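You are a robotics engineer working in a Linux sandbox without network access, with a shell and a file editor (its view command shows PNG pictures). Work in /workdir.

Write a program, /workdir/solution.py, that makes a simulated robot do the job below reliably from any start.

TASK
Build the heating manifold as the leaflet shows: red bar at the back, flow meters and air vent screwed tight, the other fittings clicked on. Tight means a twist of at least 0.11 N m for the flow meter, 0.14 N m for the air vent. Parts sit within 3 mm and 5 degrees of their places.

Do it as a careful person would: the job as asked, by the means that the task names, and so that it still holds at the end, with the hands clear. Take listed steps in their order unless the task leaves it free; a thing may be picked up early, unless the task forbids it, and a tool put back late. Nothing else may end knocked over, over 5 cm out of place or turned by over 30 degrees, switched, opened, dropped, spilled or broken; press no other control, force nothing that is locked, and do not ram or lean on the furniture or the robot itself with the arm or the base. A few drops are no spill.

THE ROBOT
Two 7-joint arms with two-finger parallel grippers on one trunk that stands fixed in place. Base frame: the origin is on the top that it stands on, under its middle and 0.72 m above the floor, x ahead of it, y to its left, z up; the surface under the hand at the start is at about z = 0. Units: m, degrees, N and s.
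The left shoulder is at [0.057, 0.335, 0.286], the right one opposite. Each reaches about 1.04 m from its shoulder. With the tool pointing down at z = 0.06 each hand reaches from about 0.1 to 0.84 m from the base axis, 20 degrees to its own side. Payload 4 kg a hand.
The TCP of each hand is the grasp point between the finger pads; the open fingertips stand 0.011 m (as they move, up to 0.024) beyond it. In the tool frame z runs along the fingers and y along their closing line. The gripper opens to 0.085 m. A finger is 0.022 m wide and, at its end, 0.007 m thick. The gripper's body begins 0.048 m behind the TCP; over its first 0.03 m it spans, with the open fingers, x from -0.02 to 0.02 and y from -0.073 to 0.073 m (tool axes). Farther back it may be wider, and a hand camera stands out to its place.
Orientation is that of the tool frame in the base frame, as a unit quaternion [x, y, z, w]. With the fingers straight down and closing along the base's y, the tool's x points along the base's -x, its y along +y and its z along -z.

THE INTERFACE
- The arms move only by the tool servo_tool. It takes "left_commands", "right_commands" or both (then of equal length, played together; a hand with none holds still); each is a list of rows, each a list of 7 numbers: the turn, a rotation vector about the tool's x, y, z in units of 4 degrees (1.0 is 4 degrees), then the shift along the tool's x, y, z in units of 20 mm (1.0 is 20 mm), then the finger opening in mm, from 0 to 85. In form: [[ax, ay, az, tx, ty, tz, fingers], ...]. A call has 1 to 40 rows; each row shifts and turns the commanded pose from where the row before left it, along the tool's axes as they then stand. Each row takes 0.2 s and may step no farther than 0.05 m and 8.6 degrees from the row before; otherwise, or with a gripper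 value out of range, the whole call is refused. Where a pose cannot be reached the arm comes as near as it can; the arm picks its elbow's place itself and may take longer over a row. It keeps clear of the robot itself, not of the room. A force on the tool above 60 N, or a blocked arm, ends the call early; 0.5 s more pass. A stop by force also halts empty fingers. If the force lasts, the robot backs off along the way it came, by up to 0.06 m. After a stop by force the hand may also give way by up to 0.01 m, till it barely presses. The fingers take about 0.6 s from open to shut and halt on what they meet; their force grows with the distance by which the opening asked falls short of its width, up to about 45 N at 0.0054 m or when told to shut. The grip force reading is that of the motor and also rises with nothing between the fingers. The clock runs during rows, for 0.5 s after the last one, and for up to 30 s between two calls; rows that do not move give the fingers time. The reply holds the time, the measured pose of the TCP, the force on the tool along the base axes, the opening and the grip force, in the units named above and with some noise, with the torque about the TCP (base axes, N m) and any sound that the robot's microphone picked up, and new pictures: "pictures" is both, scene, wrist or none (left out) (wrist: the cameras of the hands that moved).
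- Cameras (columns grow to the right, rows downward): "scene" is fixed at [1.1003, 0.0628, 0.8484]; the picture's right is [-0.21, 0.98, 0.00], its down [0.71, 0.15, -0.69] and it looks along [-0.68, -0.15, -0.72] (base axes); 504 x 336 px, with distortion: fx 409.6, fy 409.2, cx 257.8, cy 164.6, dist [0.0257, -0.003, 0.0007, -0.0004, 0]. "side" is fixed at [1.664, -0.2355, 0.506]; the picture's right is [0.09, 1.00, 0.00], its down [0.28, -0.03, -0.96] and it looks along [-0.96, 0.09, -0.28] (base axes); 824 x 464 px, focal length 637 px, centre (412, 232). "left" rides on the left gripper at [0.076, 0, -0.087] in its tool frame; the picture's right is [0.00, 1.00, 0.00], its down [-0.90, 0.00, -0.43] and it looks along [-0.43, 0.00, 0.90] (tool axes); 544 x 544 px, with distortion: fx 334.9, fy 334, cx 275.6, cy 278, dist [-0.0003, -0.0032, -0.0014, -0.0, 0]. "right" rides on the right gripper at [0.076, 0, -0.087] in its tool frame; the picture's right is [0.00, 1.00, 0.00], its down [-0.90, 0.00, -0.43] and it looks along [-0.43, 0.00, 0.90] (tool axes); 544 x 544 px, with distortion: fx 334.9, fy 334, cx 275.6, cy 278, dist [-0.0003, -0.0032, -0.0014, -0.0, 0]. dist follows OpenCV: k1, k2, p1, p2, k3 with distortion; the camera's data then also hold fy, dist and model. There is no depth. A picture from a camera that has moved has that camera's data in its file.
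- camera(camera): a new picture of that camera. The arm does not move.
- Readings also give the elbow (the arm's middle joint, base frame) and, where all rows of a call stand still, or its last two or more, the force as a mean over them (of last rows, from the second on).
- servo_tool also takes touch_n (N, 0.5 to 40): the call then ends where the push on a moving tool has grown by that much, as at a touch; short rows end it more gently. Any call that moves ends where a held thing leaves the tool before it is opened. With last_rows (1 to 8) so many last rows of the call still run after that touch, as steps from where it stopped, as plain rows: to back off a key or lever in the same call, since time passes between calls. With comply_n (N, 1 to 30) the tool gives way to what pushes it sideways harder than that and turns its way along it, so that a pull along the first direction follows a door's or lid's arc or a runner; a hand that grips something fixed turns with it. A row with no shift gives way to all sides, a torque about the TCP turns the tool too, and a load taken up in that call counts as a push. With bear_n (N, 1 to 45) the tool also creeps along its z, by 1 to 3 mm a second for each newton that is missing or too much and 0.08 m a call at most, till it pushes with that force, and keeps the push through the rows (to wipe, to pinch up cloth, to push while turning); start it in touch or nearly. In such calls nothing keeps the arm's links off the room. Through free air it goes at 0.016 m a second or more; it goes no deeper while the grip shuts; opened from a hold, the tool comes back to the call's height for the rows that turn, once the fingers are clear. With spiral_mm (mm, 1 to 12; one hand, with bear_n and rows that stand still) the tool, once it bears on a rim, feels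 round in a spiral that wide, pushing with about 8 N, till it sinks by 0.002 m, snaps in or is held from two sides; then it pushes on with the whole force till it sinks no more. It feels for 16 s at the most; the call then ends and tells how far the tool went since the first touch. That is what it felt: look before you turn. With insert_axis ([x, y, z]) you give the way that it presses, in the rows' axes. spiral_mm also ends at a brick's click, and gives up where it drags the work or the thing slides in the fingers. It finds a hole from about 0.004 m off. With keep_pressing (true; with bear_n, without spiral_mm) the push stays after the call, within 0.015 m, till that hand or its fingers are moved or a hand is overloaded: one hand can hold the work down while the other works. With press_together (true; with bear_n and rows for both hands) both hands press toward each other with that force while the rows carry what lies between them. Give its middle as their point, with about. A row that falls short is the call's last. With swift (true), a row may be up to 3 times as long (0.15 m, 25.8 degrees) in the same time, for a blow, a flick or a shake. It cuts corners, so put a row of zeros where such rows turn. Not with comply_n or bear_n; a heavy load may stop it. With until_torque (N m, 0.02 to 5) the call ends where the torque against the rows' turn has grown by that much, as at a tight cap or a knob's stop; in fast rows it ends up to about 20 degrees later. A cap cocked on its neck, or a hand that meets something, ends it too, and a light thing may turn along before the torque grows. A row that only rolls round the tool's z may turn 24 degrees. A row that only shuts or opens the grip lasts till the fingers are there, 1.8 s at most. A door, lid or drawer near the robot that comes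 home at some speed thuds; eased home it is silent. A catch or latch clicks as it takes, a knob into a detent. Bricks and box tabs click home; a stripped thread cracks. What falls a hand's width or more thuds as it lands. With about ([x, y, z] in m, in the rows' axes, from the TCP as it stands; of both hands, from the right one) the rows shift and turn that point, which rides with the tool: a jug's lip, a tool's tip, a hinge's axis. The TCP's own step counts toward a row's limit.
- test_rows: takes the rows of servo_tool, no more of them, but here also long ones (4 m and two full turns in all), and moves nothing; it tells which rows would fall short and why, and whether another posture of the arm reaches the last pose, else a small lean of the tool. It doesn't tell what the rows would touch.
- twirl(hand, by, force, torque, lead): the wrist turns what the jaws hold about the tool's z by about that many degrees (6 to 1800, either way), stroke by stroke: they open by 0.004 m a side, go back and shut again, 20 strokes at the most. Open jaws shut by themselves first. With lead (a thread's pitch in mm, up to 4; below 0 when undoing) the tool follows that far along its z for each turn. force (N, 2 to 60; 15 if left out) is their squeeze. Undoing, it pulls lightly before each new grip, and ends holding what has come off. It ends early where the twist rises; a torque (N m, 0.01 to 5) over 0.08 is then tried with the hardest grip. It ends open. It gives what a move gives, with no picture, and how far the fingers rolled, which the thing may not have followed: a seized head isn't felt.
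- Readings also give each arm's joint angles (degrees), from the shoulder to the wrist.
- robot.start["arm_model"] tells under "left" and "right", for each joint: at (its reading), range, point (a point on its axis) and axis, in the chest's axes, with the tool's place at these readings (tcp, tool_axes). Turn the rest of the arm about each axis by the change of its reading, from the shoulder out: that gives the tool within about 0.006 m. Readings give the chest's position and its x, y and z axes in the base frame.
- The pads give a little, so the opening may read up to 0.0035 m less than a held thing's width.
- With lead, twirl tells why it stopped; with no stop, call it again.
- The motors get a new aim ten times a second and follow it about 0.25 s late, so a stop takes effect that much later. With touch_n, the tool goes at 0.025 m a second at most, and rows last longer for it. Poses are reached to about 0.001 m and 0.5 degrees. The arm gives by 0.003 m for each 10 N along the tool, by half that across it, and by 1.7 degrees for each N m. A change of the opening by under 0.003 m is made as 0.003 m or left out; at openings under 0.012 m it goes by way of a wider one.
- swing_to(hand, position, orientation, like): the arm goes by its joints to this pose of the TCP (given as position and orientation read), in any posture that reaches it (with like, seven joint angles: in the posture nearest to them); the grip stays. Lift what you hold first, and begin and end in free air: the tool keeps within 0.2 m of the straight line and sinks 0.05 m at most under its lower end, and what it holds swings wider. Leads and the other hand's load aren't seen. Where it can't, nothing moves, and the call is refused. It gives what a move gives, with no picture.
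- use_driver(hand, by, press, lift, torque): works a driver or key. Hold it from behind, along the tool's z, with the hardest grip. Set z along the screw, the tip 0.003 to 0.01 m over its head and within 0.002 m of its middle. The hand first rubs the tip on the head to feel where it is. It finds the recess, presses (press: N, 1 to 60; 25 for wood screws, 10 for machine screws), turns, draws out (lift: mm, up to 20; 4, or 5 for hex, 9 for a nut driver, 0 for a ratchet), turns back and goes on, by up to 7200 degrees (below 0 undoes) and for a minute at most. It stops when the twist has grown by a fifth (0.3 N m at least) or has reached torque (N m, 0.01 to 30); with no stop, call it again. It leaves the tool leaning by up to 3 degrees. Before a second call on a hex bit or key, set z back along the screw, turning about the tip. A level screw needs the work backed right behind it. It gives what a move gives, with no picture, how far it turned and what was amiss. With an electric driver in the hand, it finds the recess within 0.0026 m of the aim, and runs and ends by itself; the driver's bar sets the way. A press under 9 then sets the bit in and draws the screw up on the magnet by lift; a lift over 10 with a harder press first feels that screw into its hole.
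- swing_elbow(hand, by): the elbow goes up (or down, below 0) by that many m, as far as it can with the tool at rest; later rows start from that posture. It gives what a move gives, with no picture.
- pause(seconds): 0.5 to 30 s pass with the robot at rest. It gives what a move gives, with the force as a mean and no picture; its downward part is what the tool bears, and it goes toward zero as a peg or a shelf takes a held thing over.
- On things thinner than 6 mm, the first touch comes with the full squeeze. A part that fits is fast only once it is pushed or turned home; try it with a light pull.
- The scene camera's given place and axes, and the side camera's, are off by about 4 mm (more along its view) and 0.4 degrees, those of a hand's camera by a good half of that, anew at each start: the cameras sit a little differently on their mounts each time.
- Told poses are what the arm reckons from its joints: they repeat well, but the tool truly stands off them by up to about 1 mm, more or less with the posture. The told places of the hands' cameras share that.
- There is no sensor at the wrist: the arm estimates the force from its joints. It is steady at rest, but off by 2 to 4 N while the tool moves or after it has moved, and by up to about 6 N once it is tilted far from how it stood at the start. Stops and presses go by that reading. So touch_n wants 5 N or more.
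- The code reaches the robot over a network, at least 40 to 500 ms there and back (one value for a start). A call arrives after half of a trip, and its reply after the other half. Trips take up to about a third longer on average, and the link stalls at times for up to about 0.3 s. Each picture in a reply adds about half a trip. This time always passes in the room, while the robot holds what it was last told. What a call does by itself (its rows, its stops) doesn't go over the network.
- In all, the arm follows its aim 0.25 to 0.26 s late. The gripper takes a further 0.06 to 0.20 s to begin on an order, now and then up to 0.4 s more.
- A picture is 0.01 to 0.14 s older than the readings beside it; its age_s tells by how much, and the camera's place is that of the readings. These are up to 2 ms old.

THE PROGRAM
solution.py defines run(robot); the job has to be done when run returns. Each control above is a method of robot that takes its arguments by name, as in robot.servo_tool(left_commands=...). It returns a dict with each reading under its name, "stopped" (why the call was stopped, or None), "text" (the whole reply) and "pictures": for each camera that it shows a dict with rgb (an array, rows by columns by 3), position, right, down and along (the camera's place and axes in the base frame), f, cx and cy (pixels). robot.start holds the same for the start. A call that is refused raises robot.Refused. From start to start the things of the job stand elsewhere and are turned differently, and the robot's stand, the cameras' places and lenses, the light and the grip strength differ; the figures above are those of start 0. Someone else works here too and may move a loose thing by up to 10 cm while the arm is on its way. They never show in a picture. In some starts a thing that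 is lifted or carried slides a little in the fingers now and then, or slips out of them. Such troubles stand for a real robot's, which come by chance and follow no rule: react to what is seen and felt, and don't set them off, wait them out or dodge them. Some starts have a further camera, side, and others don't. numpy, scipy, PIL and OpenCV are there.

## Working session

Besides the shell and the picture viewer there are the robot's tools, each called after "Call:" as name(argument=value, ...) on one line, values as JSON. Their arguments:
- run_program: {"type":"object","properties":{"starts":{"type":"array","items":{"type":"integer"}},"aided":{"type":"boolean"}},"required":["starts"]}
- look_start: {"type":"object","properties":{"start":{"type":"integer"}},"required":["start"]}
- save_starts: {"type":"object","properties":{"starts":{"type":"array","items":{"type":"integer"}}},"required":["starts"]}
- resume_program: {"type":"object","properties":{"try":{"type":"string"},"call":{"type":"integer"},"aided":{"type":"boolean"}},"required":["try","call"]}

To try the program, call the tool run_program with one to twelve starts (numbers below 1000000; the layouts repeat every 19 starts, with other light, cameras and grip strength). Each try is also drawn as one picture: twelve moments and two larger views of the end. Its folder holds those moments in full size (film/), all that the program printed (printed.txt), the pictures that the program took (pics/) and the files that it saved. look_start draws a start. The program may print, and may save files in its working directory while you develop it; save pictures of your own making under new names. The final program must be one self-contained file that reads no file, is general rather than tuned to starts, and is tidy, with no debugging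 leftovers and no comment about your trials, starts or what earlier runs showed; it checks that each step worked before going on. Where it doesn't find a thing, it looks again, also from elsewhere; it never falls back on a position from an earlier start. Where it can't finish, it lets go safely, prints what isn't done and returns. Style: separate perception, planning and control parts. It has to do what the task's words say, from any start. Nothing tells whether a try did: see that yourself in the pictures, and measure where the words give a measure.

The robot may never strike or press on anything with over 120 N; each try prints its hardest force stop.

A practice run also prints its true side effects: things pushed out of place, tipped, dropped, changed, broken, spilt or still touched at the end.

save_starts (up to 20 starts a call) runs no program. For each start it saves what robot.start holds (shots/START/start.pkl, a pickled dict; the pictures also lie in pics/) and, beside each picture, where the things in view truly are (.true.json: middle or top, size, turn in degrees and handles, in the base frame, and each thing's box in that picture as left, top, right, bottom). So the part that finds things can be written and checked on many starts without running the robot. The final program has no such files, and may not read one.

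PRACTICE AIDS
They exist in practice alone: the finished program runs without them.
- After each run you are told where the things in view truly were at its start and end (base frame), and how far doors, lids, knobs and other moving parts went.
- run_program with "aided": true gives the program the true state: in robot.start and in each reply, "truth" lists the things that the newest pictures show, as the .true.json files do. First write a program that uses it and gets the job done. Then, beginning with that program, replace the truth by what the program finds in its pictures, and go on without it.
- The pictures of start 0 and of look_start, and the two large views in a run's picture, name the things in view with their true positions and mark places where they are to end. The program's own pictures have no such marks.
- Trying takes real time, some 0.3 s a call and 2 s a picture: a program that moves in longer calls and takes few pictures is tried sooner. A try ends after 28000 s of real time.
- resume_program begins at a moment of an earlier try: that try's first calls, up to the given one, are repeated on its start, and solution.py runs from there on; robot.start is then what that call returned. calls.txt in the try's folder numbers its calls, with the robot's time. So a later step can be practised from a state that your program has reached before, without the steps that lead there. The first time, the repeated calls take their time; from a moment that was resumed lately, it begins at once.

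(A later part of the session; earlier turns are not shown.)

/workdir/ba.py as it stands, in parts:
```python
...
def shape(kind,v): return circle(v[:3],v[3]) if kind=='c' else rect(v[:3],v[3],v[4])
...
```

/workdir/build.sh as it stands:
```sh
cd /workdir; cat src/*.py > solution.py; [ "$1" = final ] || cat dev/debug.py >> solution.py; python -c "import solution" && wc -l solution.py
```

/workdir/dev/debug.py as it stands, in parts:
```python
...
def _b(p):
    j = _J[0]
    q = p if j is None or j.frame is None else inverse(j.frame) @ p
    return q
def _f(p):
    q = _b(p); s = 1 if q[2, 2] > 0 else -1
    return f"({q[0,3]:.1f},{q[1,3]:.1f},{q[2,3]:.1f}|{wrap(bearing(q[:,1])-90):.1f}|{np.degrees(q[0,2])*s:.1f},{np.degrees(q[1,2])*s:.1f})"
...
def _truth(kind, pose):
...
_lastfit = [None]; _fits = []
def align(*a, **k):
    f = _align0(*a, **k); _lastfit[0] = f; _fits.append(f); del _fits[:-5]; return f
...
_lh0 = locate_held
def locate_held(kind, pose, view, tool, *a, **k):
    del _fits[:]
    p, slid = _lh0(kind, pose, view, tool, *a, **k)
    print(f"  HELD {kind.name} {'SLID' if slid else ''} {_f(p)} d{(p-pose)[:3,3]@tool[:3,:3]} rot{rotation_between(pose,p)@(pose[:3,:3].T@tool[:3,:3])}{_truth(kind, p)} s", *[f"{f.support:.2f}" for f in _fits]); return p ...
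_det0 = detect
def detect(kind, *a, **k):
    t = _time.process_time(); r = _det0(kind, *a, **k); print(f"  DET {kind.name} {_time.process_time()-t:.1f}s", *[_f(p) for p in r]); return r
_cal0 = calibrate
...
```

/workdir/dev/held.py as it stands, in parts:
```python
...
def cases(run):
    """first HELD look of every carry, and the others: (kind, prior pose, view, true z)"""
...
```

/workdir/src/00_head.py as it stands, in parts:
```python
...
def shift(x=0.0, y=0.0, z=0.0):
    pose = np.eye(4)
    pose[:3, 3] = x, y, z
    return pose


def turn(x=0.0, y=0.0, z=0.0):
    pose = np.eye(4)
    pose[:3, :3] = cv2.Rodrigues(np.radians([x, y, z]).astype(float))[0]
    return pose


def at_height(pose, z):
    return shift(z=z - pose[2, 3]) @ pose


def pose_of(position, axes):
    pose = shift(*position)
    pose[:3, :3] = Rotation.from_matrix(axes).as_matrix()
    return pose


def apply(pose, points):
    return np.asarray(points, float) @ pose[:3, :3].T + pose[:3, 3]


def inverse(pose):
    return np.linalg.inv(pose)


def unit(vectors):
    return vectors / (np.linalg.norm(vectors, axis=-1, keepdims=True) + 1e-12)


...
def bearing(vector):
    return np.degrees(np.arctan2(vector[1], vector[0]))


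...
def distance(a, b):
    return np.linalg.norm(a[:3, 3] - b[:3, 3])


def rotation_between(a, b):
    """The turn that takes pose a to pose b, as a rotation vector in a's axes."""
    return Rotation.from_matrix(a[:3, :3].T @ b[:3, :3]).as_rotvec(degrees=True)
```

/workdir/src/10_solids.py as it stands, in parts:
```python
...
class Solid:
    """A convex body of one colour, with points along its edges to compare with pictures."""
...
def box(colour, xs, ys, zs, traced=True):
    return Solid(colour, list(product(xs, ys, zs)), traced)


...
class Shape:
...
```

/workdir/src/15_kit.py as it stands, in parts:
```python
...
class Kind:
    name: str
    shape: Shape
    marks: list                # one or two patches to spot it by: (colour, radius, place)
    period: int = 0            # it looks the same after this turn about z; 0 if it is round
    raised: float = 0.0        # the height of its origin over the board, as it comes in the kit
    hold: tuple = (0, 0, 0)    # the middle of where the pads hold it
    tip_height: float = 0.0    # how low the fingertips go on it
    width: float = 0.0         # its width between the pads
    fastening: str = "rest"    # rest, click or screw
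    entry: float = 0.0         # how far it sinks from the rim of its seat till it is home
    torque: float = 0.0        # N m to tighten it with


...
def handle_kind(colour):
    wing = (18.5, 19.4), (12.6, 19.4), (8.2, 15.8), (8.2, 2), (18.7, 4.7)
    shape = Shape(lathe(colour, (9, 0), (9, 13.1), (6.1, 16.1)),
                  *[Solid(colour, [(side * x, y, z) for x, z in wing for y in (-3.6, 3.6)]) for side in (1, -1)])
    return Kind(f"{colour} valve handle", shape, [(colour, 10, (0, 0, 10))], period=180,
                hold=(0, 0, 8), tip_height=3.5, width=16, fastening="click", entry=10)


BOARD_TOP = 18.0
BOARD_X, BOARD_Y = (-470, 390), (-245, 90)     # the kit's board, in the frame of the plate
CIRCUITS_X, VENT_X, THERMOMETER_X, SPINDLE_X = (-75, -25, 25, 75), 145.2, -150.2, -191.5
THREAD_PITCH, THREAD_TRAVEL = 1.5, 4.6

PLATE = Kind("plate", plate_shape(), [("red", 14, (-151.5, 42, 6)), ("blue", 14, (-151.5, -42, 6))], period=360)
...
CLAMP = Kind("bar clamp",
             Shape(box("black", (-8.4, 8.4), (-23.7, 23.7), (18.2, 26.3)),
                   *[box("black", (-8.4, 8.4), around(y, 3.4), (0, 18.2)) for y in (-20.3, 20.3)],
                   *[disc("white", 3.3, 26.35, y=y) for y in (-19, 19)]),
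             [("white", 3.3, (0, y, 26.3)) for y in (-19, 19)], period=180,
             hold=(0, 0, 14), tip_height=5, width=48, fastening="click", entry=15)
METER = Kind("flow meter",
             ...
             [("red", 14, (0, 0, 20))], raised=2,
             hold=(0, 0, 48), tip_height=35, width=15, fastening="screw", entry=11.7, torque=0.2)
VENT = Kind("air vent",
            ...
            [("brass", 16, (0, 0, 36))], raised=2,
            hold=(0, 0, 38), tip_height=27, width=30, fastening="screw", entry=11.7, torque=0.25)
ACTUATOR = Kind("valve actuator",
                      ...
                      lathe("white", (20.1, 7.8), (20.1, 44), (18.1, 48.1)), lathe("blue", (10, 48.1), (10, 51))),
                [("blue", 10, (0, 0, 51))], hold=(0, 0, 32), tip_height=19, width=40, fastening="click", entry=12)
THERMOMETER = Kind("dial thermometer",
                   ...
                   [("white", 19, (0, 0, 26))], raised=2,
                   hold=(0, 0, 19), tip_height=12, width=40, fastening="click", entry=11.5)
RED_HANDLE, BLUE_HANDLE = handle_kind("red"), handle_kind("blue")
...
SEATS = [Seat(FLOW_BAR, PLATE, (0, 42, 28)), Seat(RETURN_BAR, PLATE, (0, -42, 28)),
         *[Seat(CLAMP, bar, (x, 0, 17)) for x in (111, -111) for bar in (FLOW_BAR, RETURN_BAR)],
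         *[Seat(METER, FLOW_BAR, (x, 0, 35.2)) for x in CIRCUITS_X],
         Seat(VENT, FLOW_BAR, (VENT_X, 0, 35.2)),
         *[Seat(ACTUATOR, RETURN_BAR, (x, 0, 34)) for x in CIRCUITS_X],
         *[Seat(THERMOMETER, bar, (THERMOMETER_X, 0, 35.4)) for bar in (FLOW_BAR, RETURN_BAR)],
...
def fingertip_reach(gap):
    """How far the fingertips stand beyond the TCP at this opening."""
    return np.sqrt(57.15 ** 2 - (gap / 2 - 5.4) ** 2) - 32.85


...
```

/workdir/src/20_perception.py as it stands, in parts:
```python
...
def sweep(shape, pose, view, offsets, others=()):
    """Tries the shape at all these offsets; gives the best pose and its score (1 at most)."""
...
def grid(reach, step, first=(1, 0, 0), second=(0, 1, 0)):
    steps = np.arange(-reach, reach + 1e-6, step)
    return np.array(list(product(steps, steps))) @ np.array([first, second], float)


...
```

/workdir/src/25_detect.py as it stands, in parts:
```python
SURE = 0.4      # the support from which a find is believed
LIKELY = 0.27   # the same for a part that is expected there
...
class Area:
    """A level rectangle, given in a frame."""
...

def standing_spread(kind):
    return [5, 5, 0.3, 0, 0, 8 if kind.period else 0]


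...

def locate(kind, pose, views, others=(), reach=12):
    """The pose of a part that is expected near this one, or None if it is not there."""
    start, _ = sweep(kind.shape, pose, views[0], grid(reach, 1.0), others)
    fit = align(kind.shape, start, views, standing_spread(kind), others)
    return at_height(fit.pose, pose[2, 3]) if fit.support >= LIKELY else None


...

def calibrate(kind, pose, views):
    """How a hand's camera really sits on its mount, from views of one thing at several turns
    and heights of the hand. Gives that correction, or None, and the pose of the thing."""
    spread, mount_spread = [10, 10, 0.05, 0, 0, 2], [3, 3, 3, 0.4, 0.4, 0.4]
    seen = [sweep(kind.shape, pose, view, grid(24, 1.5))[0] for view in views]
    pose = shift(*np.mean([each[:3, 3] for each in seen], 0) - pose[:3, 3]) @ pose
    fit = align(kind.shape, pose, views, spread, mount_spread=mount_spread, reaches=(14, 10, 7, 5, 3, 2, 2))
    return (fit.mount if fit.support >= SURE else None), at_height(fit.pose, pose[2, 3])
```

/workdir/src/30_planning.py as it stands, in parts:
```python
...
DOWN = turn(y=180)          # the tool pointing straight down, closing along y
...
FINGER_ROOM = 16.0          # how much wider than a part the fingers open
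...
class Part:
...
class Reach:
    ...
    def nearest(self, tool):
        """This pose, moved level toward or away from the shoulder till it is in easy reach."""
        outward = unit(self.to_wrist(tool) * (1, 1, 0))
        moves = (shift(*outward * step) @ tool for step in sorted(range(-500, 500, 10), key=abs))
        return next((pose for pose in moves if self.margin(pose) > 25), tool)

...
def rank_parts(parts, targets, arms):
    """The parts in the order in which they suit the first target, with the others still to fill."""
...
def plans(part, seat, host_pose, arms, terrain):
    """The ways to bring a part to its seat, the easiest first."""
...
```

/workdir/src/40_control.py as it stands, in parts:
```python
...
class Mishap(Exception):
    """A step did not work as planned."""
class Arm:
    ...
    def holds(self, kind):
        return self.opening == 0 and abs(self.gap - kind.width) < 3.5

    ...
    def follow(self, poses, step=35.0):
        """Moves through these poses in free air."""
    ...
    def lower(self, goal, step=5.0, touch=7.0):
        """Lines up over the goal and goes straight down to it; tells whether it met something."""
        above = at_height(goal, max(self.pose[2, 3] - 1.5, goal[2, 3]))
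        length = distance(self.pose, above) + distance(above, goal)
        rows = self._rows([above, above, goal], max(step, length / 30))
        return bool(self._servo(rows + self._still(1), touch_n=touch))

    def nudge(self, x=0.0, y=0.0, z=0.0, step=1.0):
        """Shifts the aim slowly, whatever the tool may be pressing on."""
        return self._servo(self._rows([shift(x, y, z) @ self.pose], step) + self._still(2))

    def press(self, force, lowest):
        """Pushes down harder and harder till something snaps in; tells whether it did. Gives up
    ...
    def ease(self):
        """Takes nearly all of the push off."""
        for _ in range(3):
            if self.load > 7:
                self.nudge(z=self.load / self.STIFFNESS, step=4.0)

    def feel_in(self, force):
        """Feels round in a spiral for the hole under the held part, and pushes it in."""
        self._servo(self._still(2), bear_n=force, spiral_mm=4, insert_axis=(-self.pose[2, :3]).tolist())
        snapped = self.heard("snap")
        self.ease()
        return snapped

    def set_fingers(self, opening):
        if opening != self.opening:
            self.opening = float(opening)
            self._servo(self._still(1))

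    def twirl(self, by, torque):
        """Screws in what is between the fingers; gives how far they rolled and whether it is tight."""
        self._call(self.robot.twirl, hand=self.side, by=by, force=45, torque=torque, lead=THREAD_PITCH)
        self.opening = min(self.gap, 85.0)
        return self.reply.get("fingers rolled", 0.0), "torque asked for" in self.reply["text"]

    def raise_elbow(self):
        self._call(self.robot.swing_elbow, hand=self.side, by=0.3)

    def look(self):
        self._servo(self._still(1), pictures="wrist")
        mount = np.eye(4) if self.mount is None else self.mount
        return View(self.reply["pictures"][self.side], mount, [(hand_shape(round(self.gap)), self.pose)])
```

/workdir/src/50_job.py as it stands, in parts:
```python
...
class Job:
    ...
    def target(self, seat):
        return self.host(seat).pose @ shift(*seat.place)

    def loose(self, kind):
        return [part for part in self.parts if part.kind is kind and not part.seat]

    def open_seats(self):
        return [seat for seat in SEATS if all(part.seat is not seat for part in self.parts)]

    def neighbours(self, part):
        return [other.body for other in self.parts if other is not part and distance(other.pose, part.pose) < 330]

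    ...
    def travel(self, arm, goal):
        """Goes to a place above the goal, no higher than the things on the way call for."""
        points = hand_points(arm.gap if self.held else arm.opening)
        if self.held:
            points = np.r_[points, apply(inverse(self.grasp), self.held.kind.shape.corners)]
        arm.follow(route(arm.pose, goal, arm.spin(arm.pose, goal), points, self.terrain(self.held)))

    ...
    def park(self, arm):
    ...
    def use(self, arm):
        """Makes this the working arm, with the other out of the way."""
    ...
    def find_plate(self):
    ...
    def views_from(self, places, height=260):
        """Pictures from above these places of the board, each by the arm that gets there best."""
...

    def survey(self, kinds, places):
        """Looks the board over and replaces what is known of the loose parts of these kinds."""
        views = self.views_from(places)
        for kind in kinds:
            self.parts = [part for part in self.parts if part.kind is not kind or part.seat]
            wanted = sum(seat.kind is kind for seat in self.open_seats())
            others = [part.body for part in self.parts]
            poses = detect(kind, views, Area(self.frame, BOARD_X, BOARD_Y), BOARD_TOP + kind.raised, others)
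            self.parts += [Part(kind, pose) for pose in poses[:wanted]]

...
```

View /workdir/v/a.png

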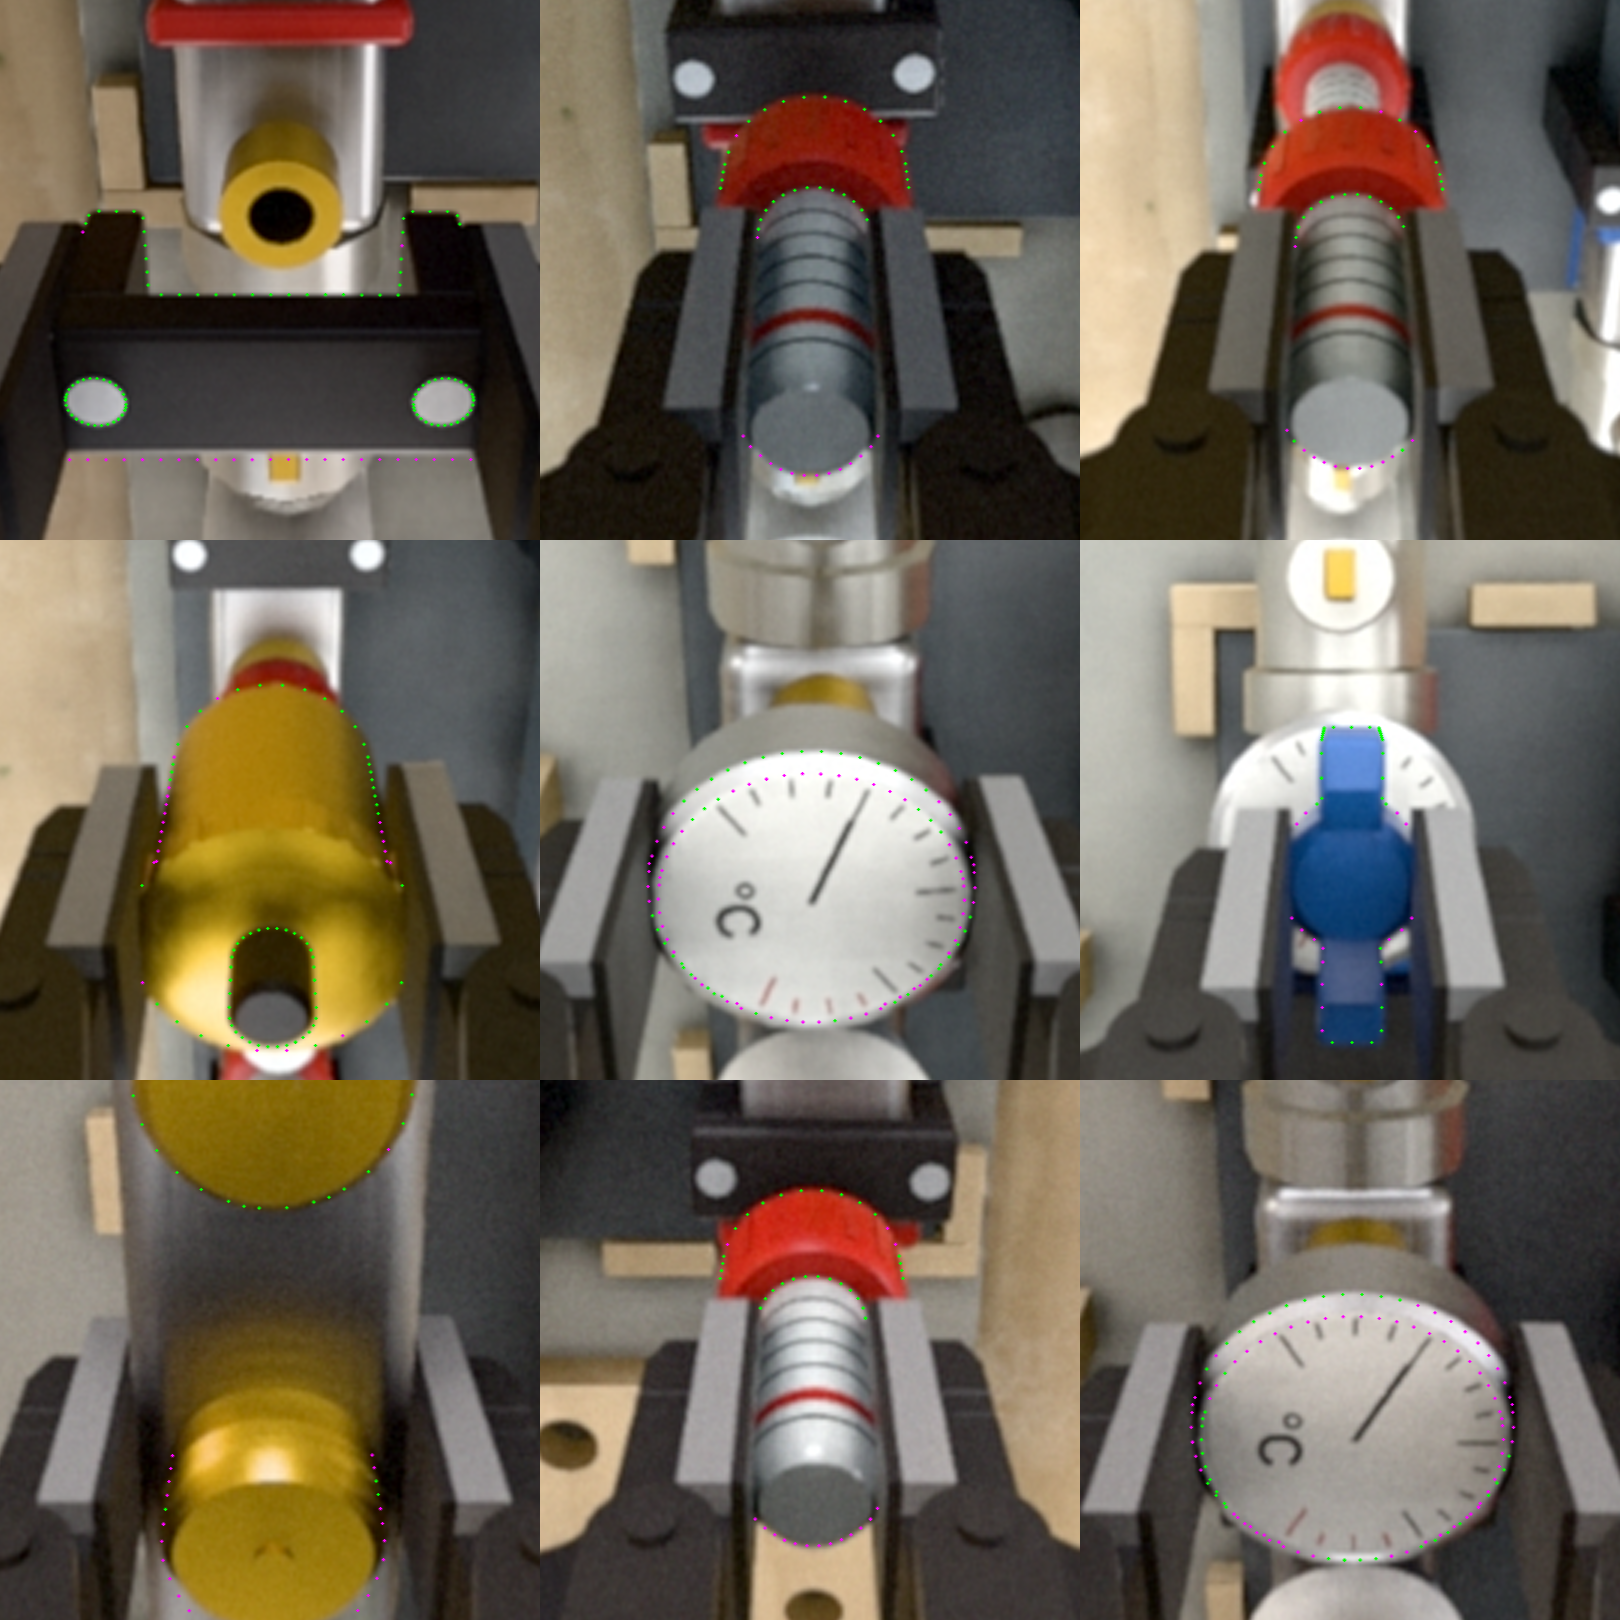

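```bash
cd /workdir; sed -n '/== dial thermometer at x = -150 mm on the flow/,/== blue valve/p' runs/019_start2/printed.txt | grep -A12 -E "HELD.*(99|10[0-9])\.[0-9]\|" | grep -vE "LOC|PLAN" | cut -c1-170 | sed 's/q\[[^]]*\]//' | head -70; sed -n '/== bar clamp at x = 111 mm on the flow/,/== bar clamp at x = 111 mm on the ret/p' runs/019_start0/printed.txt | cut -c1-170 | sed 's/q\[[^]]*\]//' | sed -n '10,50p'
```

```text
  HELD dial thermometer  (-152.1,49.3,99.7|0.6|-0.1,-0.2) d[ 0.4  0.2 -0. ] rot[ 0. -0. -0.] err[-372.2  165.7   79.7] tilt 0 s 0.54 0.62 0.62
    r t1275 14r touch_n (-152.2,47.7,124.9|0.9|-0.0,-0.0) F[-1.3  0.6 -0.4] g40.0  stopped in row 9 (right hand): TOUCH; 
    r t1277 6r  (-152.3,47.6,124.8|0.9|-0.0,0.1) F[-0.3  2.1  5.7] g40.0  
    r t1279 6r  (-152.3,47.7,124.7|0.9|-0.0,0.1) F[ 0.5  3.8 12. ] g40.0  
    r t1281 6r  (-152.3,47.6,120.9|0.9|-0.0,0.1) F[ 0.3  3.6 10. ] g40.0  
    r t1283 6r  (-152.3,47.7,120.6|0.9|0.0,0.3) F[ 0.4  4.1 15.1] g40.0  
    r t1285 6r  (-152.6,47.7,119.8|0.9|0.0,0.3) F[ 1.2  5.3 21.2] g40.0  
    r t1286 6r  (-152.8,47.4,119.1|0.9|-0.1,0.3) F[ 2.   6.9 25.8] g40.0  
    r t1288 6r  (-153.1,47.2,113.4|0.8|0.1,0.2) F[ 0.3  6.9 22.4] g40.0  heard: snap
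    r t1290 4r  (-153.1,47.3,113.4|0.8|0.2,0.3) F[-2.6  2.8  7.3] g40.0  
    r t1291 3r  (-153.1,47.3,113.4|0.8|0.2,0.3) F[-3.3  1.6  2.9] g40.0  
    r t1292 1r  (-153.0,47.2,113.4|0.8|0.2,0.3) F[-1.1  0.7 -1.7] g51.9  
    r t1294 6r  (-150.9,49.4,144.1|0.8|0.1,0.0) F[-0.8 -0.9 -2.9] g51.9  
--
  HELD dial thermometer SLID (-153.9,-37.2,101.9|0.1|0.9,0.2) d[ 2.  -0.1 -2.8] rot[-0.  1. -0.] err[-2.1  1.4  1.8] tilt 0 s 0.50 0.64 0.64
    r t1328 4r touch_n (-150.4,-37.4,130.6|-0.1|-1.0,-0.2) F[-0.8  0.3 -1.8] g39.6  
    r t1329 1r pictures (-150.4,-37.4,130.7|-0.1|-1.1,-0.1) F[-0.7  0.3 -1.9] g39.6  
  HELD dial thermometer  (-152.2,-36.0,99.2|0.1|0.1,-0.4) d[ 0.2  0.1 -0. ] rot[ 0.  0. -0.] err[-2.   1.1  2.2] tilt 1 s 0.64 0.63 0.63
    r t1331 14r touch_n (-151.6,-37.2,124.9|-0.1|-1.1,0.5) F[-2.5  1.6 -1. ] g39.6  stopped in row 8 (right hand): TOUCH; 
    r t1333 6r  (-151.5,-37.2,124.9|-0.1|-1.2,0.4) F[-3.   4.2  4.6] g39.6  
    r t1335 6r  (-151.8,-37.2,124.7|-0.1|-1.0,0.6) F[-2.5  4.6  9.3] g39.6  
    r t1336 6r  (-151.9,-37.0,124.1|-0.1|-1.0,0.7) F[-2.1  6.6 14.3] g39.6  
    r t1338 6r  (-152.2,-36.7,119.6|-0.2|-0.9,0.5) F[-3.1  6.1 11.6] g39.6  
    r t1340 6r  (-152.2,-36.8,119.2|-0.2|-0.9,0.6) F[-2.4  7.6 16.6] g39.6  
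    r t1342 6r  (-152.4,-36.7,115.1|-0.2|-0.9,0.6) F[-2.3  6.4 14.7] g39.6  heard: snap
    r t1344 4r  (-152.4,-36.7,115.1|-0.2|-0.9,0.5) F[-3.1  4.3  8.2] g39.6  
    r t1345 3r  (-152.2,-36.7,115.1|-0.2|-0.9,0.5) F[-4.   2.7  2.7] g39.6  
    r t1346 1r  (-152.2,-36.7,115.1|-0.2|-0.8,0.5) F[-0.6  0.5 -0.4] g51.9  
    r t1348 6r  (-149.7,-37.1,143.6|0.3|-0.6,-0.0) F[-0.4  0.4 -1.9] g51.9  
    r t1349 1r pictures (-149.7,-37.1,143.5|0.3|-0.6,-0.1) F[-0.4  0.5 -1.9] g51.9  
--
  HELD red valve handle  (-193.9,48.0,105.9|1.0|-0.1,0.2) d[ 0.4 -0.2  0.1] rot[ 0.  0. -0.] err[-1.5  1.3  0.6] tilt 0 s 0.59 0.60 0.60
    r t1377 13r touch_n (-188.8,47.3,121.3|0.1|11.9,-0.1) F[-0.5 -0.2 -2.1] g16.1  stopped in row 12 (right hand): TOUCH; 
    r t1379 6r  (-188.5,47.3,121.1|0.0|12.1,0.1) F[-1.6 -0.3  3.2] g16.1  
    r t1380 6r  (-188.8,47.1,121.0|0.0|12.0,0.2) F[0.1 0.4 9.5] g16.1  
    r t1382 6r  (-189.0,46.8,120.8|0.0|12.0,0.2) F[ 0.4  3.1 16.3] g16.1  
    r t1384 6r  (-189.1,46.8,120.6|0.0|12.2,0.3) F[ 1.2  3.5 24.4] g16.1  
    r t1386 6r  (-189.3,47.0,119.7|-0.1|12.1,0.2) F[ 3.1  5.7 30. ] g16.1  heard: snap
    r t1388 5r  (-189.2,47.0,119.9|0.0|12.2,0.3) F[-1.3 -0.5 10. ] g16.1  
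    r t1389 3r  (-189.3,46.9,119.9|-0.1|12.2,0.1) F[-1.6 -0.9  3.7] g16.1  
    r t1390 1r  (-189.2,47.1,119.9|-0.1|12.3,0.2) F[ 0.1 -0.9 -2.5] g27.9  
    r t1392 6r  (-186.9,48.6,146.5|0.9|11.7,-0.4) F[-0.1 -1.4 -3.8] g27.9  
    r t1393 1r pictures (-186.9,48.8,146.5|0.9|11.7,-0.4) F[-0.1 -1.5 -3.8] g27.9  
    r t225 4r  (-306.7,-104.3,44.6|-0.3|0.3,-0.0) F[-0.6  0.4  0. ] g64.5  
    r t227 1r  (-306.7,-104.4,44.6|-0.3|0.3,-0.0) F[-0.6  0.3  0.2] g48.0  
    r t234 35r  (83.5,49.2,132.0|179.7|-0.3,0.1) F[ 0.   0.4 -0.4] g48.0  
    r t235 1r pictures (83.3,48.9,132.2|179.5|-0.1,0.1) F[-0.1  0.5 -0.5] g48.0  
  HELD bar clamp SLID (83.3,49.2,98.0|-0.6|-2.6,0.1) d[-1.1 -0.4  7.6] rot[-0.   2.7  0. ] err[-2.5  0.9 -4.8] tilt 0 s 0.15 0.24 0.60
  LOC flow bar (14.1,49.3,46.1|-0.4|0.0,-0.0) d[-0.2 -0.2  0.1] s0.72 err[-0.   1.6  0.1] tilt 0
    r t237 7r  (126.3,48.5,139.2|180.0|2.1,0.1) F[-0.3  0.9 -1.6] g48.0  
    r t239 7r touch_n (127.1,48.5,117.7|179.9|2.4,-0.2) F[0.6 0.6 0.9] g48.0  
    r t240 1r pictures (127.0,48.3,117.9|179.9|2.5,-0.1) F[0.6 0.6 0.9] g48.0  
  HELD bar clamp SLID (132.3,49.6,89.2|-0.2|-7.1,-0.1) d[ 6.6 -0.9 -5.8] rot[ 0.1  7.2 -0.1] err[3.1 1.6 0.3] tilt 3 s 0.59 0.60 0.72
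    r t242 4r touch_n (124.0,47.5,113.0|179.9|9.8,-0.3) F[0.7 2.  0.6] g48.0  
    r t242 1r pictures (124.0,47.3,113.2|179.9|9.8,-0.3) F[0.7 2.  0.6] g48.0  
  HELD bar clamp  (125.8,48.9,84.0|-0.0|0.2,-0.4) d[ 0.2 -0.2 -0. ] rot[-0.  -0.  -0.1] err[3.3 1.6 0.2] tilt 10 s 0.72 0.72 0.68
    r t246 15r touch_n (121.9,47.5,93.4|179.4|9.6,0.3) F[0.  1.7 2. ] g48.0  stopped in row 15 (right hand): TOUCH; 
    r t248 6r  (122.1,47.2,93.3|179.4|9.5,0.1) F[-0.5  2.7  9.2] g48.0  
    r t249 6r  (122.3,46.9,93.4|179.5|9.5,0.2) F[-1.4  4.  17. ] g48.0  
    r t251 6r  (122.4,46.4,93.3|179.5|9.4,0.2) F[-1.2  4.2 23.9] g48.0  
    r t253 6r  (122.6,46.4,93.1|179.4|9.5,-0.0) F[-1.7  5.6 31.2] g48.0  
    r t255 6r  (123.1,46.4,90.9|179.4|9.3,0.3) F[-1.4  6.  34.3] g48.0  
    r t256 6r  (123.7,46.4,88.1|179.3|9.3,0.4) F[-1.1  7.2 34.4] g48.0  
    r t258 5r  (123.6,46.5,88.1|179.4|9.3,0.4) F[3.4 3.1 8.7] g48.0  
    r t259 3r  (122.1,47.3,88.3|179.4|9.6,0.4) F[0.9 2.2 2.8] g48.0  
!! MISHAP the bar clamp did not click t259
bar clamp at x = 111 mm on the flow bar: the bar clamp did not click
    r t261 6r  (120.8,47.1,117.4|179.4|9.7,0.3) F[-0.2  1.3 -2.9] g48.0  
    r t263 6r  (83.2,47.5,133.6|179.9|9.5,-0.1) F[ 1.2  2.  -0.3] g48.0  
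    r t263 1r pictures (83.3,47.6,133.4|179.9|9.5,-0.1) F[ 1.2  1.9 -0.3] g48.0  
  HELD bar clamp SLID (82.5,48.9,107.5|0.1|0.7,-0.3) d[-3.3  0.1 -2.7] rot[ 0.2 -0.8 -0.3] err[0.3 2.  0.7] tilt 1 s 0.23 0.28 0.64
  LOC flow bar (14.3,49.4,46.3|-0.2|0.0,-0.0) d[0.1 0.2 0.3] s0.66 err[0.1 1.7 0.3] tilt 0
    r t265 6r  (126.3,47.0,131.4|179.4|8.9,0.1) F[-0.1  1.  -0.8] g48.0  
    r t267 7r touch_n (125.7,48.5,109.5|179.4|8.6,0.3) F[1.1 1.7 0.9] g48.0  
    r t268 1r pictures (125.5,48.4,109.7|179.3|8.7,0.4) F[1.1 1.8 1. ] g48.0  
  HELD bar clamp  (124.9,49.5,83.8|-0.1|-0.1,0.3) d[-0.2 -0.   0. ] rot[-0.1  0.  -0.3] err[ 0.1  1.6 -0. ] tilt 1 s 0.67 0.68 0.68
    r t272 15r touch_n (126.5,47.6,89.9|179.4|9.1,0.1) F[-0.6  1.1  1.1] g48.0  stopped in row 15 (right hand): TOUCH; 
    r t273 6r  (126.4,47.2,89.8|179.4|9.1,0.2) F[-0.9  2.2  7.8] g48.0  
    r t275 6r  (126.4,47.0,89.7|179.4|9.2,0.4) F[-1.3  4.2 15.3] g48.0  
    r t277 6r  (126.0,47.7,88.7|179.4|9.3,0.4) F[-1.2  4.5 20.8] g48.0  heard: snap
    r t278 4r  (126.0,47.7,88.7|179.4|9.2,0.3) F[0.3 1.4 5.5] g48.0  
    r t280 1r  (126.0,47.7,88.7|179.4|9.2,0.3) F[0.1 0.1 0.4] g60.1  
    r t282 9r  (125.3,48.5,118.2|179.5|-0.1,-0.0) F[-0.2  0.4 -0.4] g60.1  
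    r t283 1r pictures (125.3,48.6,118.2|179.5|-0.1,-0.0) F[-0.5  0.4 -0.5] g60.1  
```

```bash
cd /workdir; cp -r src src_019; python - <<'E'
import re
def sub(f,a,b):
    s=open(f).read(); assert s.count(a)==1,(f,a,s.count(a)); open(f,'w').write(s.replace(a,b))
sub('src/15_kit.py','''Shape(box("black", (-8.4, 8.4), (-23.7, 23.7), (18.2, 26.3)),''',
'''Shape(Solid("black", [(side * x, y, z) for x, z in ((8.4, 18.2), (8.4, 25.1), (7.2, 26.3))
                                   for side, y in product((1, -1), (-23.7, 23.7))]),''')
s=open('src/25_detect.py').read()
a=s.index('def locate(kind'); b=s.index('def calibrate(')
s=s[:a]+'''def locate(kind, pose, views, others=(), reach=12, may_turn=True):
    """The pose of a part that is expected near this one, or None if it is not there."""
    start, _ = sweep(kind.shape, pose, views[0], grid(reach, 1.0), others)
    fit = align(kind.shape, start, views, standing_spread(kind, may_turn), others)
    return at_height(fit.pose, pose[2, 3]) if fit.support >= LIKELY else None


def locate_gripped(kind, pose, view):
    """The pose of a standing part that the closing fingers have pushed a little."""
    fit = align(kind.shape, pose, [view], [1.5, 1.5, 0, 0, 0, 0.3 * bool(kind.period)], reaches=(6, 4, 3, 3))
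    return fit.pose if fit.support >= LIKELY else pose


def locate_held(kind, pose, view, tool):
    """The pose of a part that was last seen in the fingers at this pose. One picture tells little
    of depth, so the plainest account wins: it has not moved, it has slid plumb, it has swung."""
    axes = turn(z=bearing(tool[:, 1]) - 90)
    fit = align(kind.shape, pose, [view], [0, 0.3, 0, 0, 0, 0], axes=axes, reaches=(3, 3))
    start, _ = sweep(kind.shape, fit.pose, view, np.outer(np.arange(-14, 20, 0.5), (0, 0, 1)))
    slid = align(kind.shape, start, [view], [0, 0.3, 2, 0, 0, 0], axes=axes, reaches=(4, 3, 3))
    if slid.support > fit.support + 0.1:
        fit = slid
    if fit.support < SURE:
        hinge = pose_of(apply(pose, kind.hold), axes[:3, :3])
        swept = [sweep(kind.shape, hinge @ turn(y=swing) @ inverse(hinge) @ pose, view, grid(12, 1.0, axes[:3, 0], (0, 0, 1)))
                 for swing in (0, -6, 6, -12, 12, -20, 20)]
        swung = align(kind.shape, max(swept, key=lambda item: item[1])[0], [view], [4, 0.5, 4, 0, 6, 0], axes=axes)
        if swung.support > fit.support + 0.25:
            fit = swung
    return fit.pose if fit.support >= LIKELY else pose


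'''+s[b:]
s=s.replace('''def standing_spread(kind):
    return [5, 5, 0.3, 0, 0, 8 if kind.period else 0]''','''def standing_spread(kind, may_turn=True):
    return [5, 5, 0.3, 0, 0, 8 if kind.period and may_turn else 0]''')
open('src/25_detect.py','w').write(s)
E
cat > dev/h1.py <<'E'
exec(open('/workdir/dev/held.py').read())
for run in ('019_start4','019_start2','019_start0','019_start16'):
    for i,(kind,q,v,F,true,pic,l) in enumerate(cases(run)):
        if kind is not CLAMP or q[2,3]<95: continue
        a=align(kind.shape,q,[v],[4,.5,4,0,6,0],axes=v.tool,reaches=(6,4,3,3))
        print(run[9:],pic[:5],f'{a.support:.2f}',(a.pose-q)[:3,3]@v.tool[:3,:3],rotation_between(q,a.pose), f'{true[2]-q[2,3]:.1f}')
E
python dev/h1.py
```

```text
4 125_l 0.87 [ 0.05 -0.39  0.28] [-0.   -0.58  0.  ] -0.6
4 157_l 0.84 [ 0.03 -0.1  -0.17] [ 0.   -0.43 -0.  ] -0.6
4 195_r 0.87 [-1.68  0.5   0.26] [ 0.  -0.7  0. ] -0.4
4 225_r 0.87 [ 0.3   0.78 -0.32] [-0.   -0.61  0.  ] 0.1
2 123_r 0.82 [ 0.81 -0.94  0.5 ] [ 0.   -0.15 -0.  ] -0.3
2 143_r 0.81 [ 0.73 -1.72  0.26] [0.   0.08 0.  ] -0.8
2 166_r 0.89 [ 0.49 -1.26  3.5 ] [ 0.    0.21 -0.  ] -3.8
2 188_r 0.87 [-0.17 -1.5   0.2 ] [0.  0.3 0. ] 0.4
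0 123_r 0.66 [ 1.22 -1.31  2.56] [ 0.  -0.2  0. ] -2.8
0 142_r 0.27 [-0.96  0.55 -1.7 ] [-0.    4.22 -0.  ] 2.5
0 182_r 0.81 [-0.19 -1.35  0.36] [ 0.   -0.46  0.  ] -0.1
0 206_r 0.85 [ 0.79 -1.49  1.55] [ 0.   -0.38 -0.  ] -1.6
0 228_r 0.86 [ 0.1  -0.99  2.15] [-0.   -0.14 -0.  ] -2.7
16 131_r 0.80 [-1.19 -1.55  0.46] [-0.01 -1.21 -0.  ] -0.3
16 165_l 0.86 [0.43 0.24 0.17] [-0.   -0.35  0.  ] -0.7
16 226_r 0.85 [-0.81 -1.36  0.45] [-0.  -0.9 -0. ] -0.2
16 257_r 0.89 [ 0.23 -1.37  0.03] [ 0.   -0.18  0.  ] -0.3
```

```bash
cd /workdir; python - <<'E'
def sub(f,a,b):
    s=open(f).read(); assert s.count(a)==1,(f,a,s.count(a)); open(f,'w').write(s.replace(a,b))
f='src/50_job.py'
s=open(f).read()
a=s.index('    def survey(self'); 
s=s[:a]+'''    def missing(self, kind):
        return sum(seat.kind is kind for seat in self.open_seats()) - len(self.loose(kind))

    def note_parts(self, kind, views, level):
        """Adds the parts of a kind that these views show and that are not known yet."""
        known = [part.body for part in self.parts]
        poses = detect(kind, views, Area(self.frame, BOARD_X, BOARD_Y), level, known)
        self.parts += [Part(kind, pose) for pose in poses[:self.missing(kind)]]

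    def survey(self):
        views = self.views_from([(x, -75) for x in (-340, -130, 80, 290)])
        for kind in dict.fromkeys(seat.kind for seat in SEATS):
            self.note_parts(kind, views, BOARD_TOP + kind.raised)

    def search(self, kind, near):
        """Looks for a missing part, from this place outward."""
        near = apply(inverse(self.frame), near[:3, 3])[:2]
        places = sorted(product((-380, -250, -120, 10, 140, 270), (-170, -20)), key=lambda place: np.linalg.norm(place - near))
        views = []
        for place in [near, *places]:
            views = views[-2:] + self.views_from([place], 220)
            self.note_parts(kind, views, BOARD_TOP + kind.raised)
            if not self.missing(kind):
                return
        raise Mishap(f"the {kind.name} is nowhere to be seen")

    def look_again(self, part, views, reach=12):
        pose = locate(part.kind, part.pose, views, self.neighbours(part), reach, may_turn=not part.seat)
        if pose is None:
            raise Mishap(f"the {part.kind.name} is not where it was")
        part.pose = pose

    def measure_saddles(self, plan):
        """Locates the plate from where the bar is to go: the bar will hide the saddles."""
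        arm, plate, views = plan.arm, self.parts[0], []
        tool = at_height(plate.pose @ plan.place @ plan.grasp, 160)
        arm.set_fingers(85)
        for along in (-90, 70):
            self.travel(arm, arm.reach.nearest(shift(*along * plate.pose[:3, 0]) @ tool))
            views.append(arm.look())
        self.look_again(plate, views, reach=4)

    def check_grasp(self, arm, view):
        """Makes sure that the part is still in the hand and notes how it sits; gives how far it has slid."""
        part = self.held
        if not arm.holds(part.kind):
            raise Mishap(f"the {part.kind.name} is not in the fingers")
        expected = arm.pose @ inverse(self.grasp)
        part.pose = locate_held(part.kind, expected, view, arm.pose)
        self.grasp = inverse(part.pose) @ arm.pose
        return distance(expected, part.pose)

    # ---- the steps of fitting one part ---------------------------------------------

    def choose(self, seat):
        kind = seat.kind
        targets = [self.target(other) for other in self.open_seats() if other.kind is kind]
        for part in rank_parts(self.loose(kind), targets, self.arms):
            terrain = self.terrain(part, floor=BOARD_TOP, margin=2)
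            for plan in plans(part, seat, self.host(seat).pose, self.arms, terrain):
                return plan
        raise Mishap(f"no {kind.name} can be reached")

    def pick(self, plan):
        arm, part = plan.arm, plan.part
        arm.set_fingers(part.kind.width + FINGER_ROOM)
        self.travel(arm, part.pose @ plan.grasp)
        self.look_again(part, [arm.look()])
        if arm.lower(part.pose @ plan.grasp):
            raise Mishap(f"the fingers met something beside the {part.kind.name}")
        self.look_again(part, [arm.look()], reach=4)
        error = (part.pose @ plan.grasp - arm.pose)[:2, 3]
        if np.linalg.norm(error) > 0.8:
            arm.nudge(*error)
        arm.set_fingers(0)
        if not arm.holds(part.kind):
            raise Mishap(f"the fingers missed the {part.kind.name}")
        part.pose = locate_gripped(part.kind, part.pose, arm.look())
        self.held, self.grasp = part, inverse(part.pose) @ arm.pose

    def carry(self, plan, seat):
        """Brings the held part to just above its seat."""
        arm, host, kind = plan.arm, self.host(seat), seat.kind
        goal = host.pose @ plan.place @ self.grasp
        aside = -40 * unit(goal[:3, 0] * (1, 1, 0)) * (host.kind is not PLATE)
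        self.travel(arm, shift(*aside) @ goal)
        view = arm.look()
        self.check_grasp(arm, view)
        if host.kind is not PLATE:
            self.look_again(host, [view], reach=3)
        self.travel(arm, host.pose @ plan.place @ self.grasp)
        for _ in range(4):
            if arm.lower(shift(z=kind.entry + 6) @ host.pose @ plan.place @ self.grasp):
                raise Mishap(f"the {kind.name} met something above its seat")
            if self.check_grasp(arm, arm.look()) < 1:
                return

    def insert(self, plan, seat, touch):
        """Lowers the held part till it bears; gives how far it then stands above its seat."""
        plan.arm.lower(shift(z=-4) @ self.host(seat).pose @ plan.place @ self.grasp, step=2, touch=touch)
        return self.height_over_seat(plan.arm, seat)

    def height_over_seat(self, arm, seat):
        """Reckoned at the pads, as the part may have swung between them."""
        return apply(arm.pose @ inverse(self.grasp), seat.kind.hold)[2] - apply(self.target(seat), seat.kind.hold)[2]

    def set_down(self, plan, seat):
        if self.insert(plan, seat, touch=9) > 3.5:
            plan.arm.feel_in(15)
        if self.height_over_seat(plan.arm, seat) > 3.5:
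            raise Mishap(f"the {seat.kind.name} did not go down into its saddles")

    def press_in_fingers(self, arm, seat):
        return arm.press(46, lowest=arm.pose[2, 3] - self.height_over_seat(arm, seat) - 3)

    def press_on_top(self, plan, seat):
        """For a part that is in its socket but takes more force than the pads can pass on."""
        arm, part = plan.arm, plan.part
        self.let_go(arm)
        top = shift(z=part.kind.shape.height + fingertip_reach(0))
        tool = at_height(part.pose @ top, (part.pose @ top)[2, 3]) @ turn(z=bearing((inverse(part.pose) @ arm.pose)[:, 1]) - 90) @ DOWN
        arm.follow([at_height(arm.pose, tool[2, 3] + 10), shift(z=10) @ tool])
        arm.set_fingers(0)
        arm.lower(shift(z=-12) @ tool, step=2)
        return arm.press(54, lowest=arm.pose[2, 3] - part.kind.entry)

    def click_on(self, plan, seat):
        arm, kind = plan.arm, seat.kind
        if self.insert(plan, seat, touch=7) < kind.travel + 4 and self.press_in_fingers(arm, seat):
            return
        self.check_grasp(arm, arm.look())
        if arm.feel_in(20) or self.press_in_fingers(arm, seat):
            return
        self.check_grasp(arm, arm.look())
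        if self.height_over_seat(arm, seat) > min(kind.travel + 3, kind.entry - 3) or not self.press_on_top(plan, seat):
            raise Mishap(f"the {kind.name} did not click")

    def screw_in(self, plan, seat):
        arm, kind = plan.arm, seat.kind
        if self.insert(plan, seat, touch=6) > kind.travel + 3:
            arm.feel_in(10)
        if self.height_over_seat(arm, seat) > kind.travel + 3:
            raise Mishap(f"the {kind.name} did not enter its socket")
        turned = 0.0
        for _ in range(4):
            rolled, tight = arm.twirl(1500, kind.torque)
            turned += rolled
            if tight:
                return
        raise Mishap(f"the {kind.name} did not come tight")

    def let_go(self, arm):
        arm.ease()
        if self.held:
            self.held.pose = arm.pose @ inverse(self.grasp)
            arm.set_fingers(self.held.kind.width + 12)
        self.held = None

    def inspect(self, plan, seat):
        arm, part, host = plan.arm, plan.part, self.host(seat)
        part.pose = host.pose @ plan.place
        self.travel(arm, shift(z=30) @ part.pose @ plan.grasp)
        arm.set_fingers(part.kind.width + 12)
        if seat.kind.fastening == "screw":
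            arm.raise_elbow()
        self.look_again(part, [arm.look()], reach=4)
        if distance(part.pose, host.pose @ plan.place) > 2.8:
            raise Mishap(f"the {seat.kind.name} does not sit in its place")
        part.seat = seat

    def back_off(self, arm):
        """Lifts the hand clear; a part that is still in its fingers stays there."""
        arm.ease()
        if self.held:
            self.held.pose = arm.pose @ inverse(self.grasp)
        if not (self.held and arm.holds(self.held.kind)):
            self.held = None
            arm.set_fingers(min(85, arm.gap + 12))
        arm.follow([shift(z=30) @ arm.pose], step=10)

    def fit(self, seat):
        fasten = {"rest": self.set_down, "click": self.click_on, "screw": self.screw_in}[seat.kind.fastening]
        plan = None
        for _ in range(self.ATTEMPTS):
            try:
                if plan:
                    self.back_off(plan.arm)
                if plan and not self.held:
                    lost, plan = plan.part, None
                    self.parts.remove(lost)
                    self.search(seat.kind, lost.pose)
                if not self.loose(seat.kind):
                    self.search(seat.kind, self.frame)
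                if not self.held:
                    plan = self.choose(seat)
                    self.use(plan.arm)
                    if seat.host is PLATE:
                        self.measure_saddles(plan)
                    self.pick(plan)
                self.carry(plan, seat)
                fasten(plan, seat)
                self.let_go(plan.arm)
                self.inspect(plan, seat)
                return
            except Mishap as mishap:
                print(f"{seat}: {mishap}")
        raise Mishap(f"gave up on the {seat}")

    def build(self):
        self.find_plate()
        self.survey()
        self.assemble()

    def assemble(self):
        for seat in self.open_seats():
            self.fit(seat)
        for arm in self.arms:
            self.park(arm)


def run(robot):
    job = Job(robot)
    try:
        job.build()
    except Mishap as mishap:
        print(mishap)
'''
open(f,'w').write(s)
f='src/15_kit.py'
sub(f,'''    torque: float = 0.0  ''','''    travel: float = 0.0        # how much of that takes pushing or turning
    torque: float = 0.0  ''')
sub(f,'fastening="click", entry=10)','fastening="click", entry=10, travel=1.5)')
sub(f,'fastening="click", entry=15)','fastening="click", entry=15, travel=1.5)')
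sub(f,'entry=11.7, torque=0.2)','entry=11.7, travel=4.6, torque=0.2)')
sub(f,'entry=11.7, torque=0.25)','entry=11.7, travel=4.6, torque=0.25)')
sub(f,'fastening="click", entry=12)','fastening="click", entry=12, travel=1.5)')
sub(f,'fastening="click", entry=11.5)','fastening="click", entry=11.5, travel=11.5)')
sub(f,'THREAD_PITCH, THREAD_TRAVEL = 1.5, 4.6','THREAD_PITCH = 1.5')
sub('dev/debug.py','''    p, slid = _lh0(kind, pose, view, tool, *a, **k)
''','''    p = _lh0(kind, pose, view, tool, *a, **k); slid = distance(p, pose) > 1
''')
sub('dev/debug.py','for f in _fits]); return p, slid','''for f in _fits]); return p
_lg0 = locate_gripped
def locate_gripped(kind, pose, view):
    p = _lg0(kind, pose, view); print(f"  GRIP {kind.name} {_f(p)} d{(_b(p)-_b(pose))[:3,3]} s{_lastfit[0].support:.2f}{_truth(kind, p)}"); return p''')
E
for s in 0 2 16; do sed -n '/== red valve handle/,$p' runs/019_start$s/printed.txt | grep -E -A8 "TOUCH" | grep -E "TOUCH|snap" | cut -c1-100;  done; for s in 0 2 16; do sed -n '/== dial thermometer at x = -150 mm on the flow/,/== red/p' runs/019_start$s/printed.txt | grep -E "TOUCH|snap" | cut -c1-100;  done; grep -h PLAN runs/019*/printed.txt | grep -E "tool\([^)]*\|-?[0-9]{2}\.[0-9]," | cut -c1-150
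```

```text
    r t1358 13r touch_n (-176.0,49.4,118.9|-0.5|0.3,-0.0) F[-0.8  1.7  1.8] g16.1 q[ 32  27  22 113 
    r t1365 6r  (-176.6,49.3,117.4|-0.5|0.2,0.2) F[-0.2  6.2 25. ] g16.1 q[ 32  27  22 113 -14  42 -
    r t1397 13r touch_n (-175.0,-34.4,128.1|0.0|-0.3,0.2) F[0.  2.  0.8] g16.1 q[ 35  34  21  98 -15
    r t1410 6r  (-176.7,-35.3,113.6|-0.2|-0.6,0.1) F[-0.6  4.6 17. ] g16.1 q[ 34  35  20  98 -16  50
    r t1377 13r touch_n (-188.8,47.3,121.3|0.1|11.9,-0.1) F[-0.5 -0.2 -2.1] g16.1 q[ 53  37  49 107 
    r t1386 6r  (-189.3,47.0,119.7|-0.1|12.1,0.2) F[ 3.1  5.7 30. ] g16.1 q[ 53  37  48 107 -25  42 
    r t1420 13r touch_n (-185.7,-37.5,121.0|-0.7|19.4,-0.1) F[-0.9 -0.8 -0.5] g16.1 q[ 60  46  51  9
    r t1430 6r  (-185.8,-37.6,119.5|-0.9|19.6,-0.3) F[ 4.3  7.9 29.2] g16.1 q[ 60  47  51  94 -23  4
    l t1718 13r touch_n (-180.0,39.8,118.3|-1.2|0.3,-0.2) F[ 1.  -0.5  2.6] g15.9 q[ 36  40 -28  92 
    l t1728 6r  (-180.1,39.3,116.8|-1.2|0.2,0.1) F[ 7.9  2.7 28.3] g15.9 q[ 36  40 -28  92  22  53  
    r t1784 13r touch_n (-180.8,-46.9,119.3|179.4|0.1,-0.6) F[-2.2 -0.2  0.5] g15.9 q[33 33 -2 99  1
    r t1792 6r  (-180.6,-46.6,117.7|179.4|-0.1,-0.6) F[-5.2  5.1 21.4] g15.9 q[33 33 -2 99  1 48 55]
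    r t1274 14r touch_n (-135.4,49.9,123.3|-0.2|-0.3,0.2) F[-0.6  0.6 -0.3] g40.0 q[ 39  25  24 116 
    r t1283 6r  (-135.5,49.6,115.2|0.3|-0.0,0.1) F[ 1.8  5.3 17.7] g40.0 q[ 39  26  24 117 -16  41 -
    r t1316 14r touch_n (-135.1,-35.8,124.5|-0.1|-0.2,0.2) F[-1.6  2.2  1.8] g40.0 q[ 40  32  22 101
    r t1327 6r  (-135.4,-35.7,115.2|-0.1|-0.2,0.3) F[ 1.5  6.2 18.7] g40.0 q[ 40  33  22 102 -16  48
    r t1275 14r touch_n (-152.2,47.7,124.9|0.9|-0.0,-0.0) F[-1.3  0.6 -0.4] g40.0 q[ 48  36  45 104 
    r t1288 6r  (-153.1,47.2,113.4|0.8|0.1,0.2) F[ 0.3  6.9 22.4] g40.0 q[ 47  37  44 104 -32  52 -3
    r t1331 14r touch_n (-151.6,-37.2,124.9|-0.1|-1.1,0.5) F[-2.5  1.6 -1. ] g39.6 q[ 46  43  42  88
    r t1342 6r  (-152.4,-36.7,115.1|-0.2|-0.9,0.6) F[-2.3  6.4 14.7] g39.6 q[ 45  44  41  88 -33  60
    l t1536 14r touch_n (-138.1,39.2,125.8|-0.9|0.2,-0.1) F[ 0.9 -0.1  1.9] g40.0 q[ 29  37 -33  98 
    l t1546 6r  (-138.1,39.0,115.9|-0.9|0.3,-0.0) F[ 4.1  1.2 15.5] g40.0 q[ 29  38 -32  99  25  51 
    l t1588 14r touch_n (-137.6,-45.7,125.2|-1.1|-0.6,0.0) F[ 1.5 -0.6  1.6] g40.0 q[ 26  43 -30  85
    l t1602 6r  (-138.2,-45.9,115.5|-1.2|-0.4,0.4) F[ 2.4  4.1 22.9] g40.0 q[ 26  43 -30  86  25  57
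  PLAN right part(-418.4,-109.5,18.0|0.8|-0.0,0.0) tool(-415.4,-109.4,45.8|-179.2|11.9,0.2) place yaw 0 cost 65
  PLAN right part(-288.5,-188.2,18.0|-0.8|0.0,0.0) tool(-284.0,-188.3,47.3|-0.8|11.9,-0.2) place yaw 0 cost 66
  PLAN right part(-368.5,-189.0,18.0|0.4|-0.0,0.0) tool(-360.6,-189.0,47.7|0.4|19.6,0.1) place yaw 0 cost 108
```

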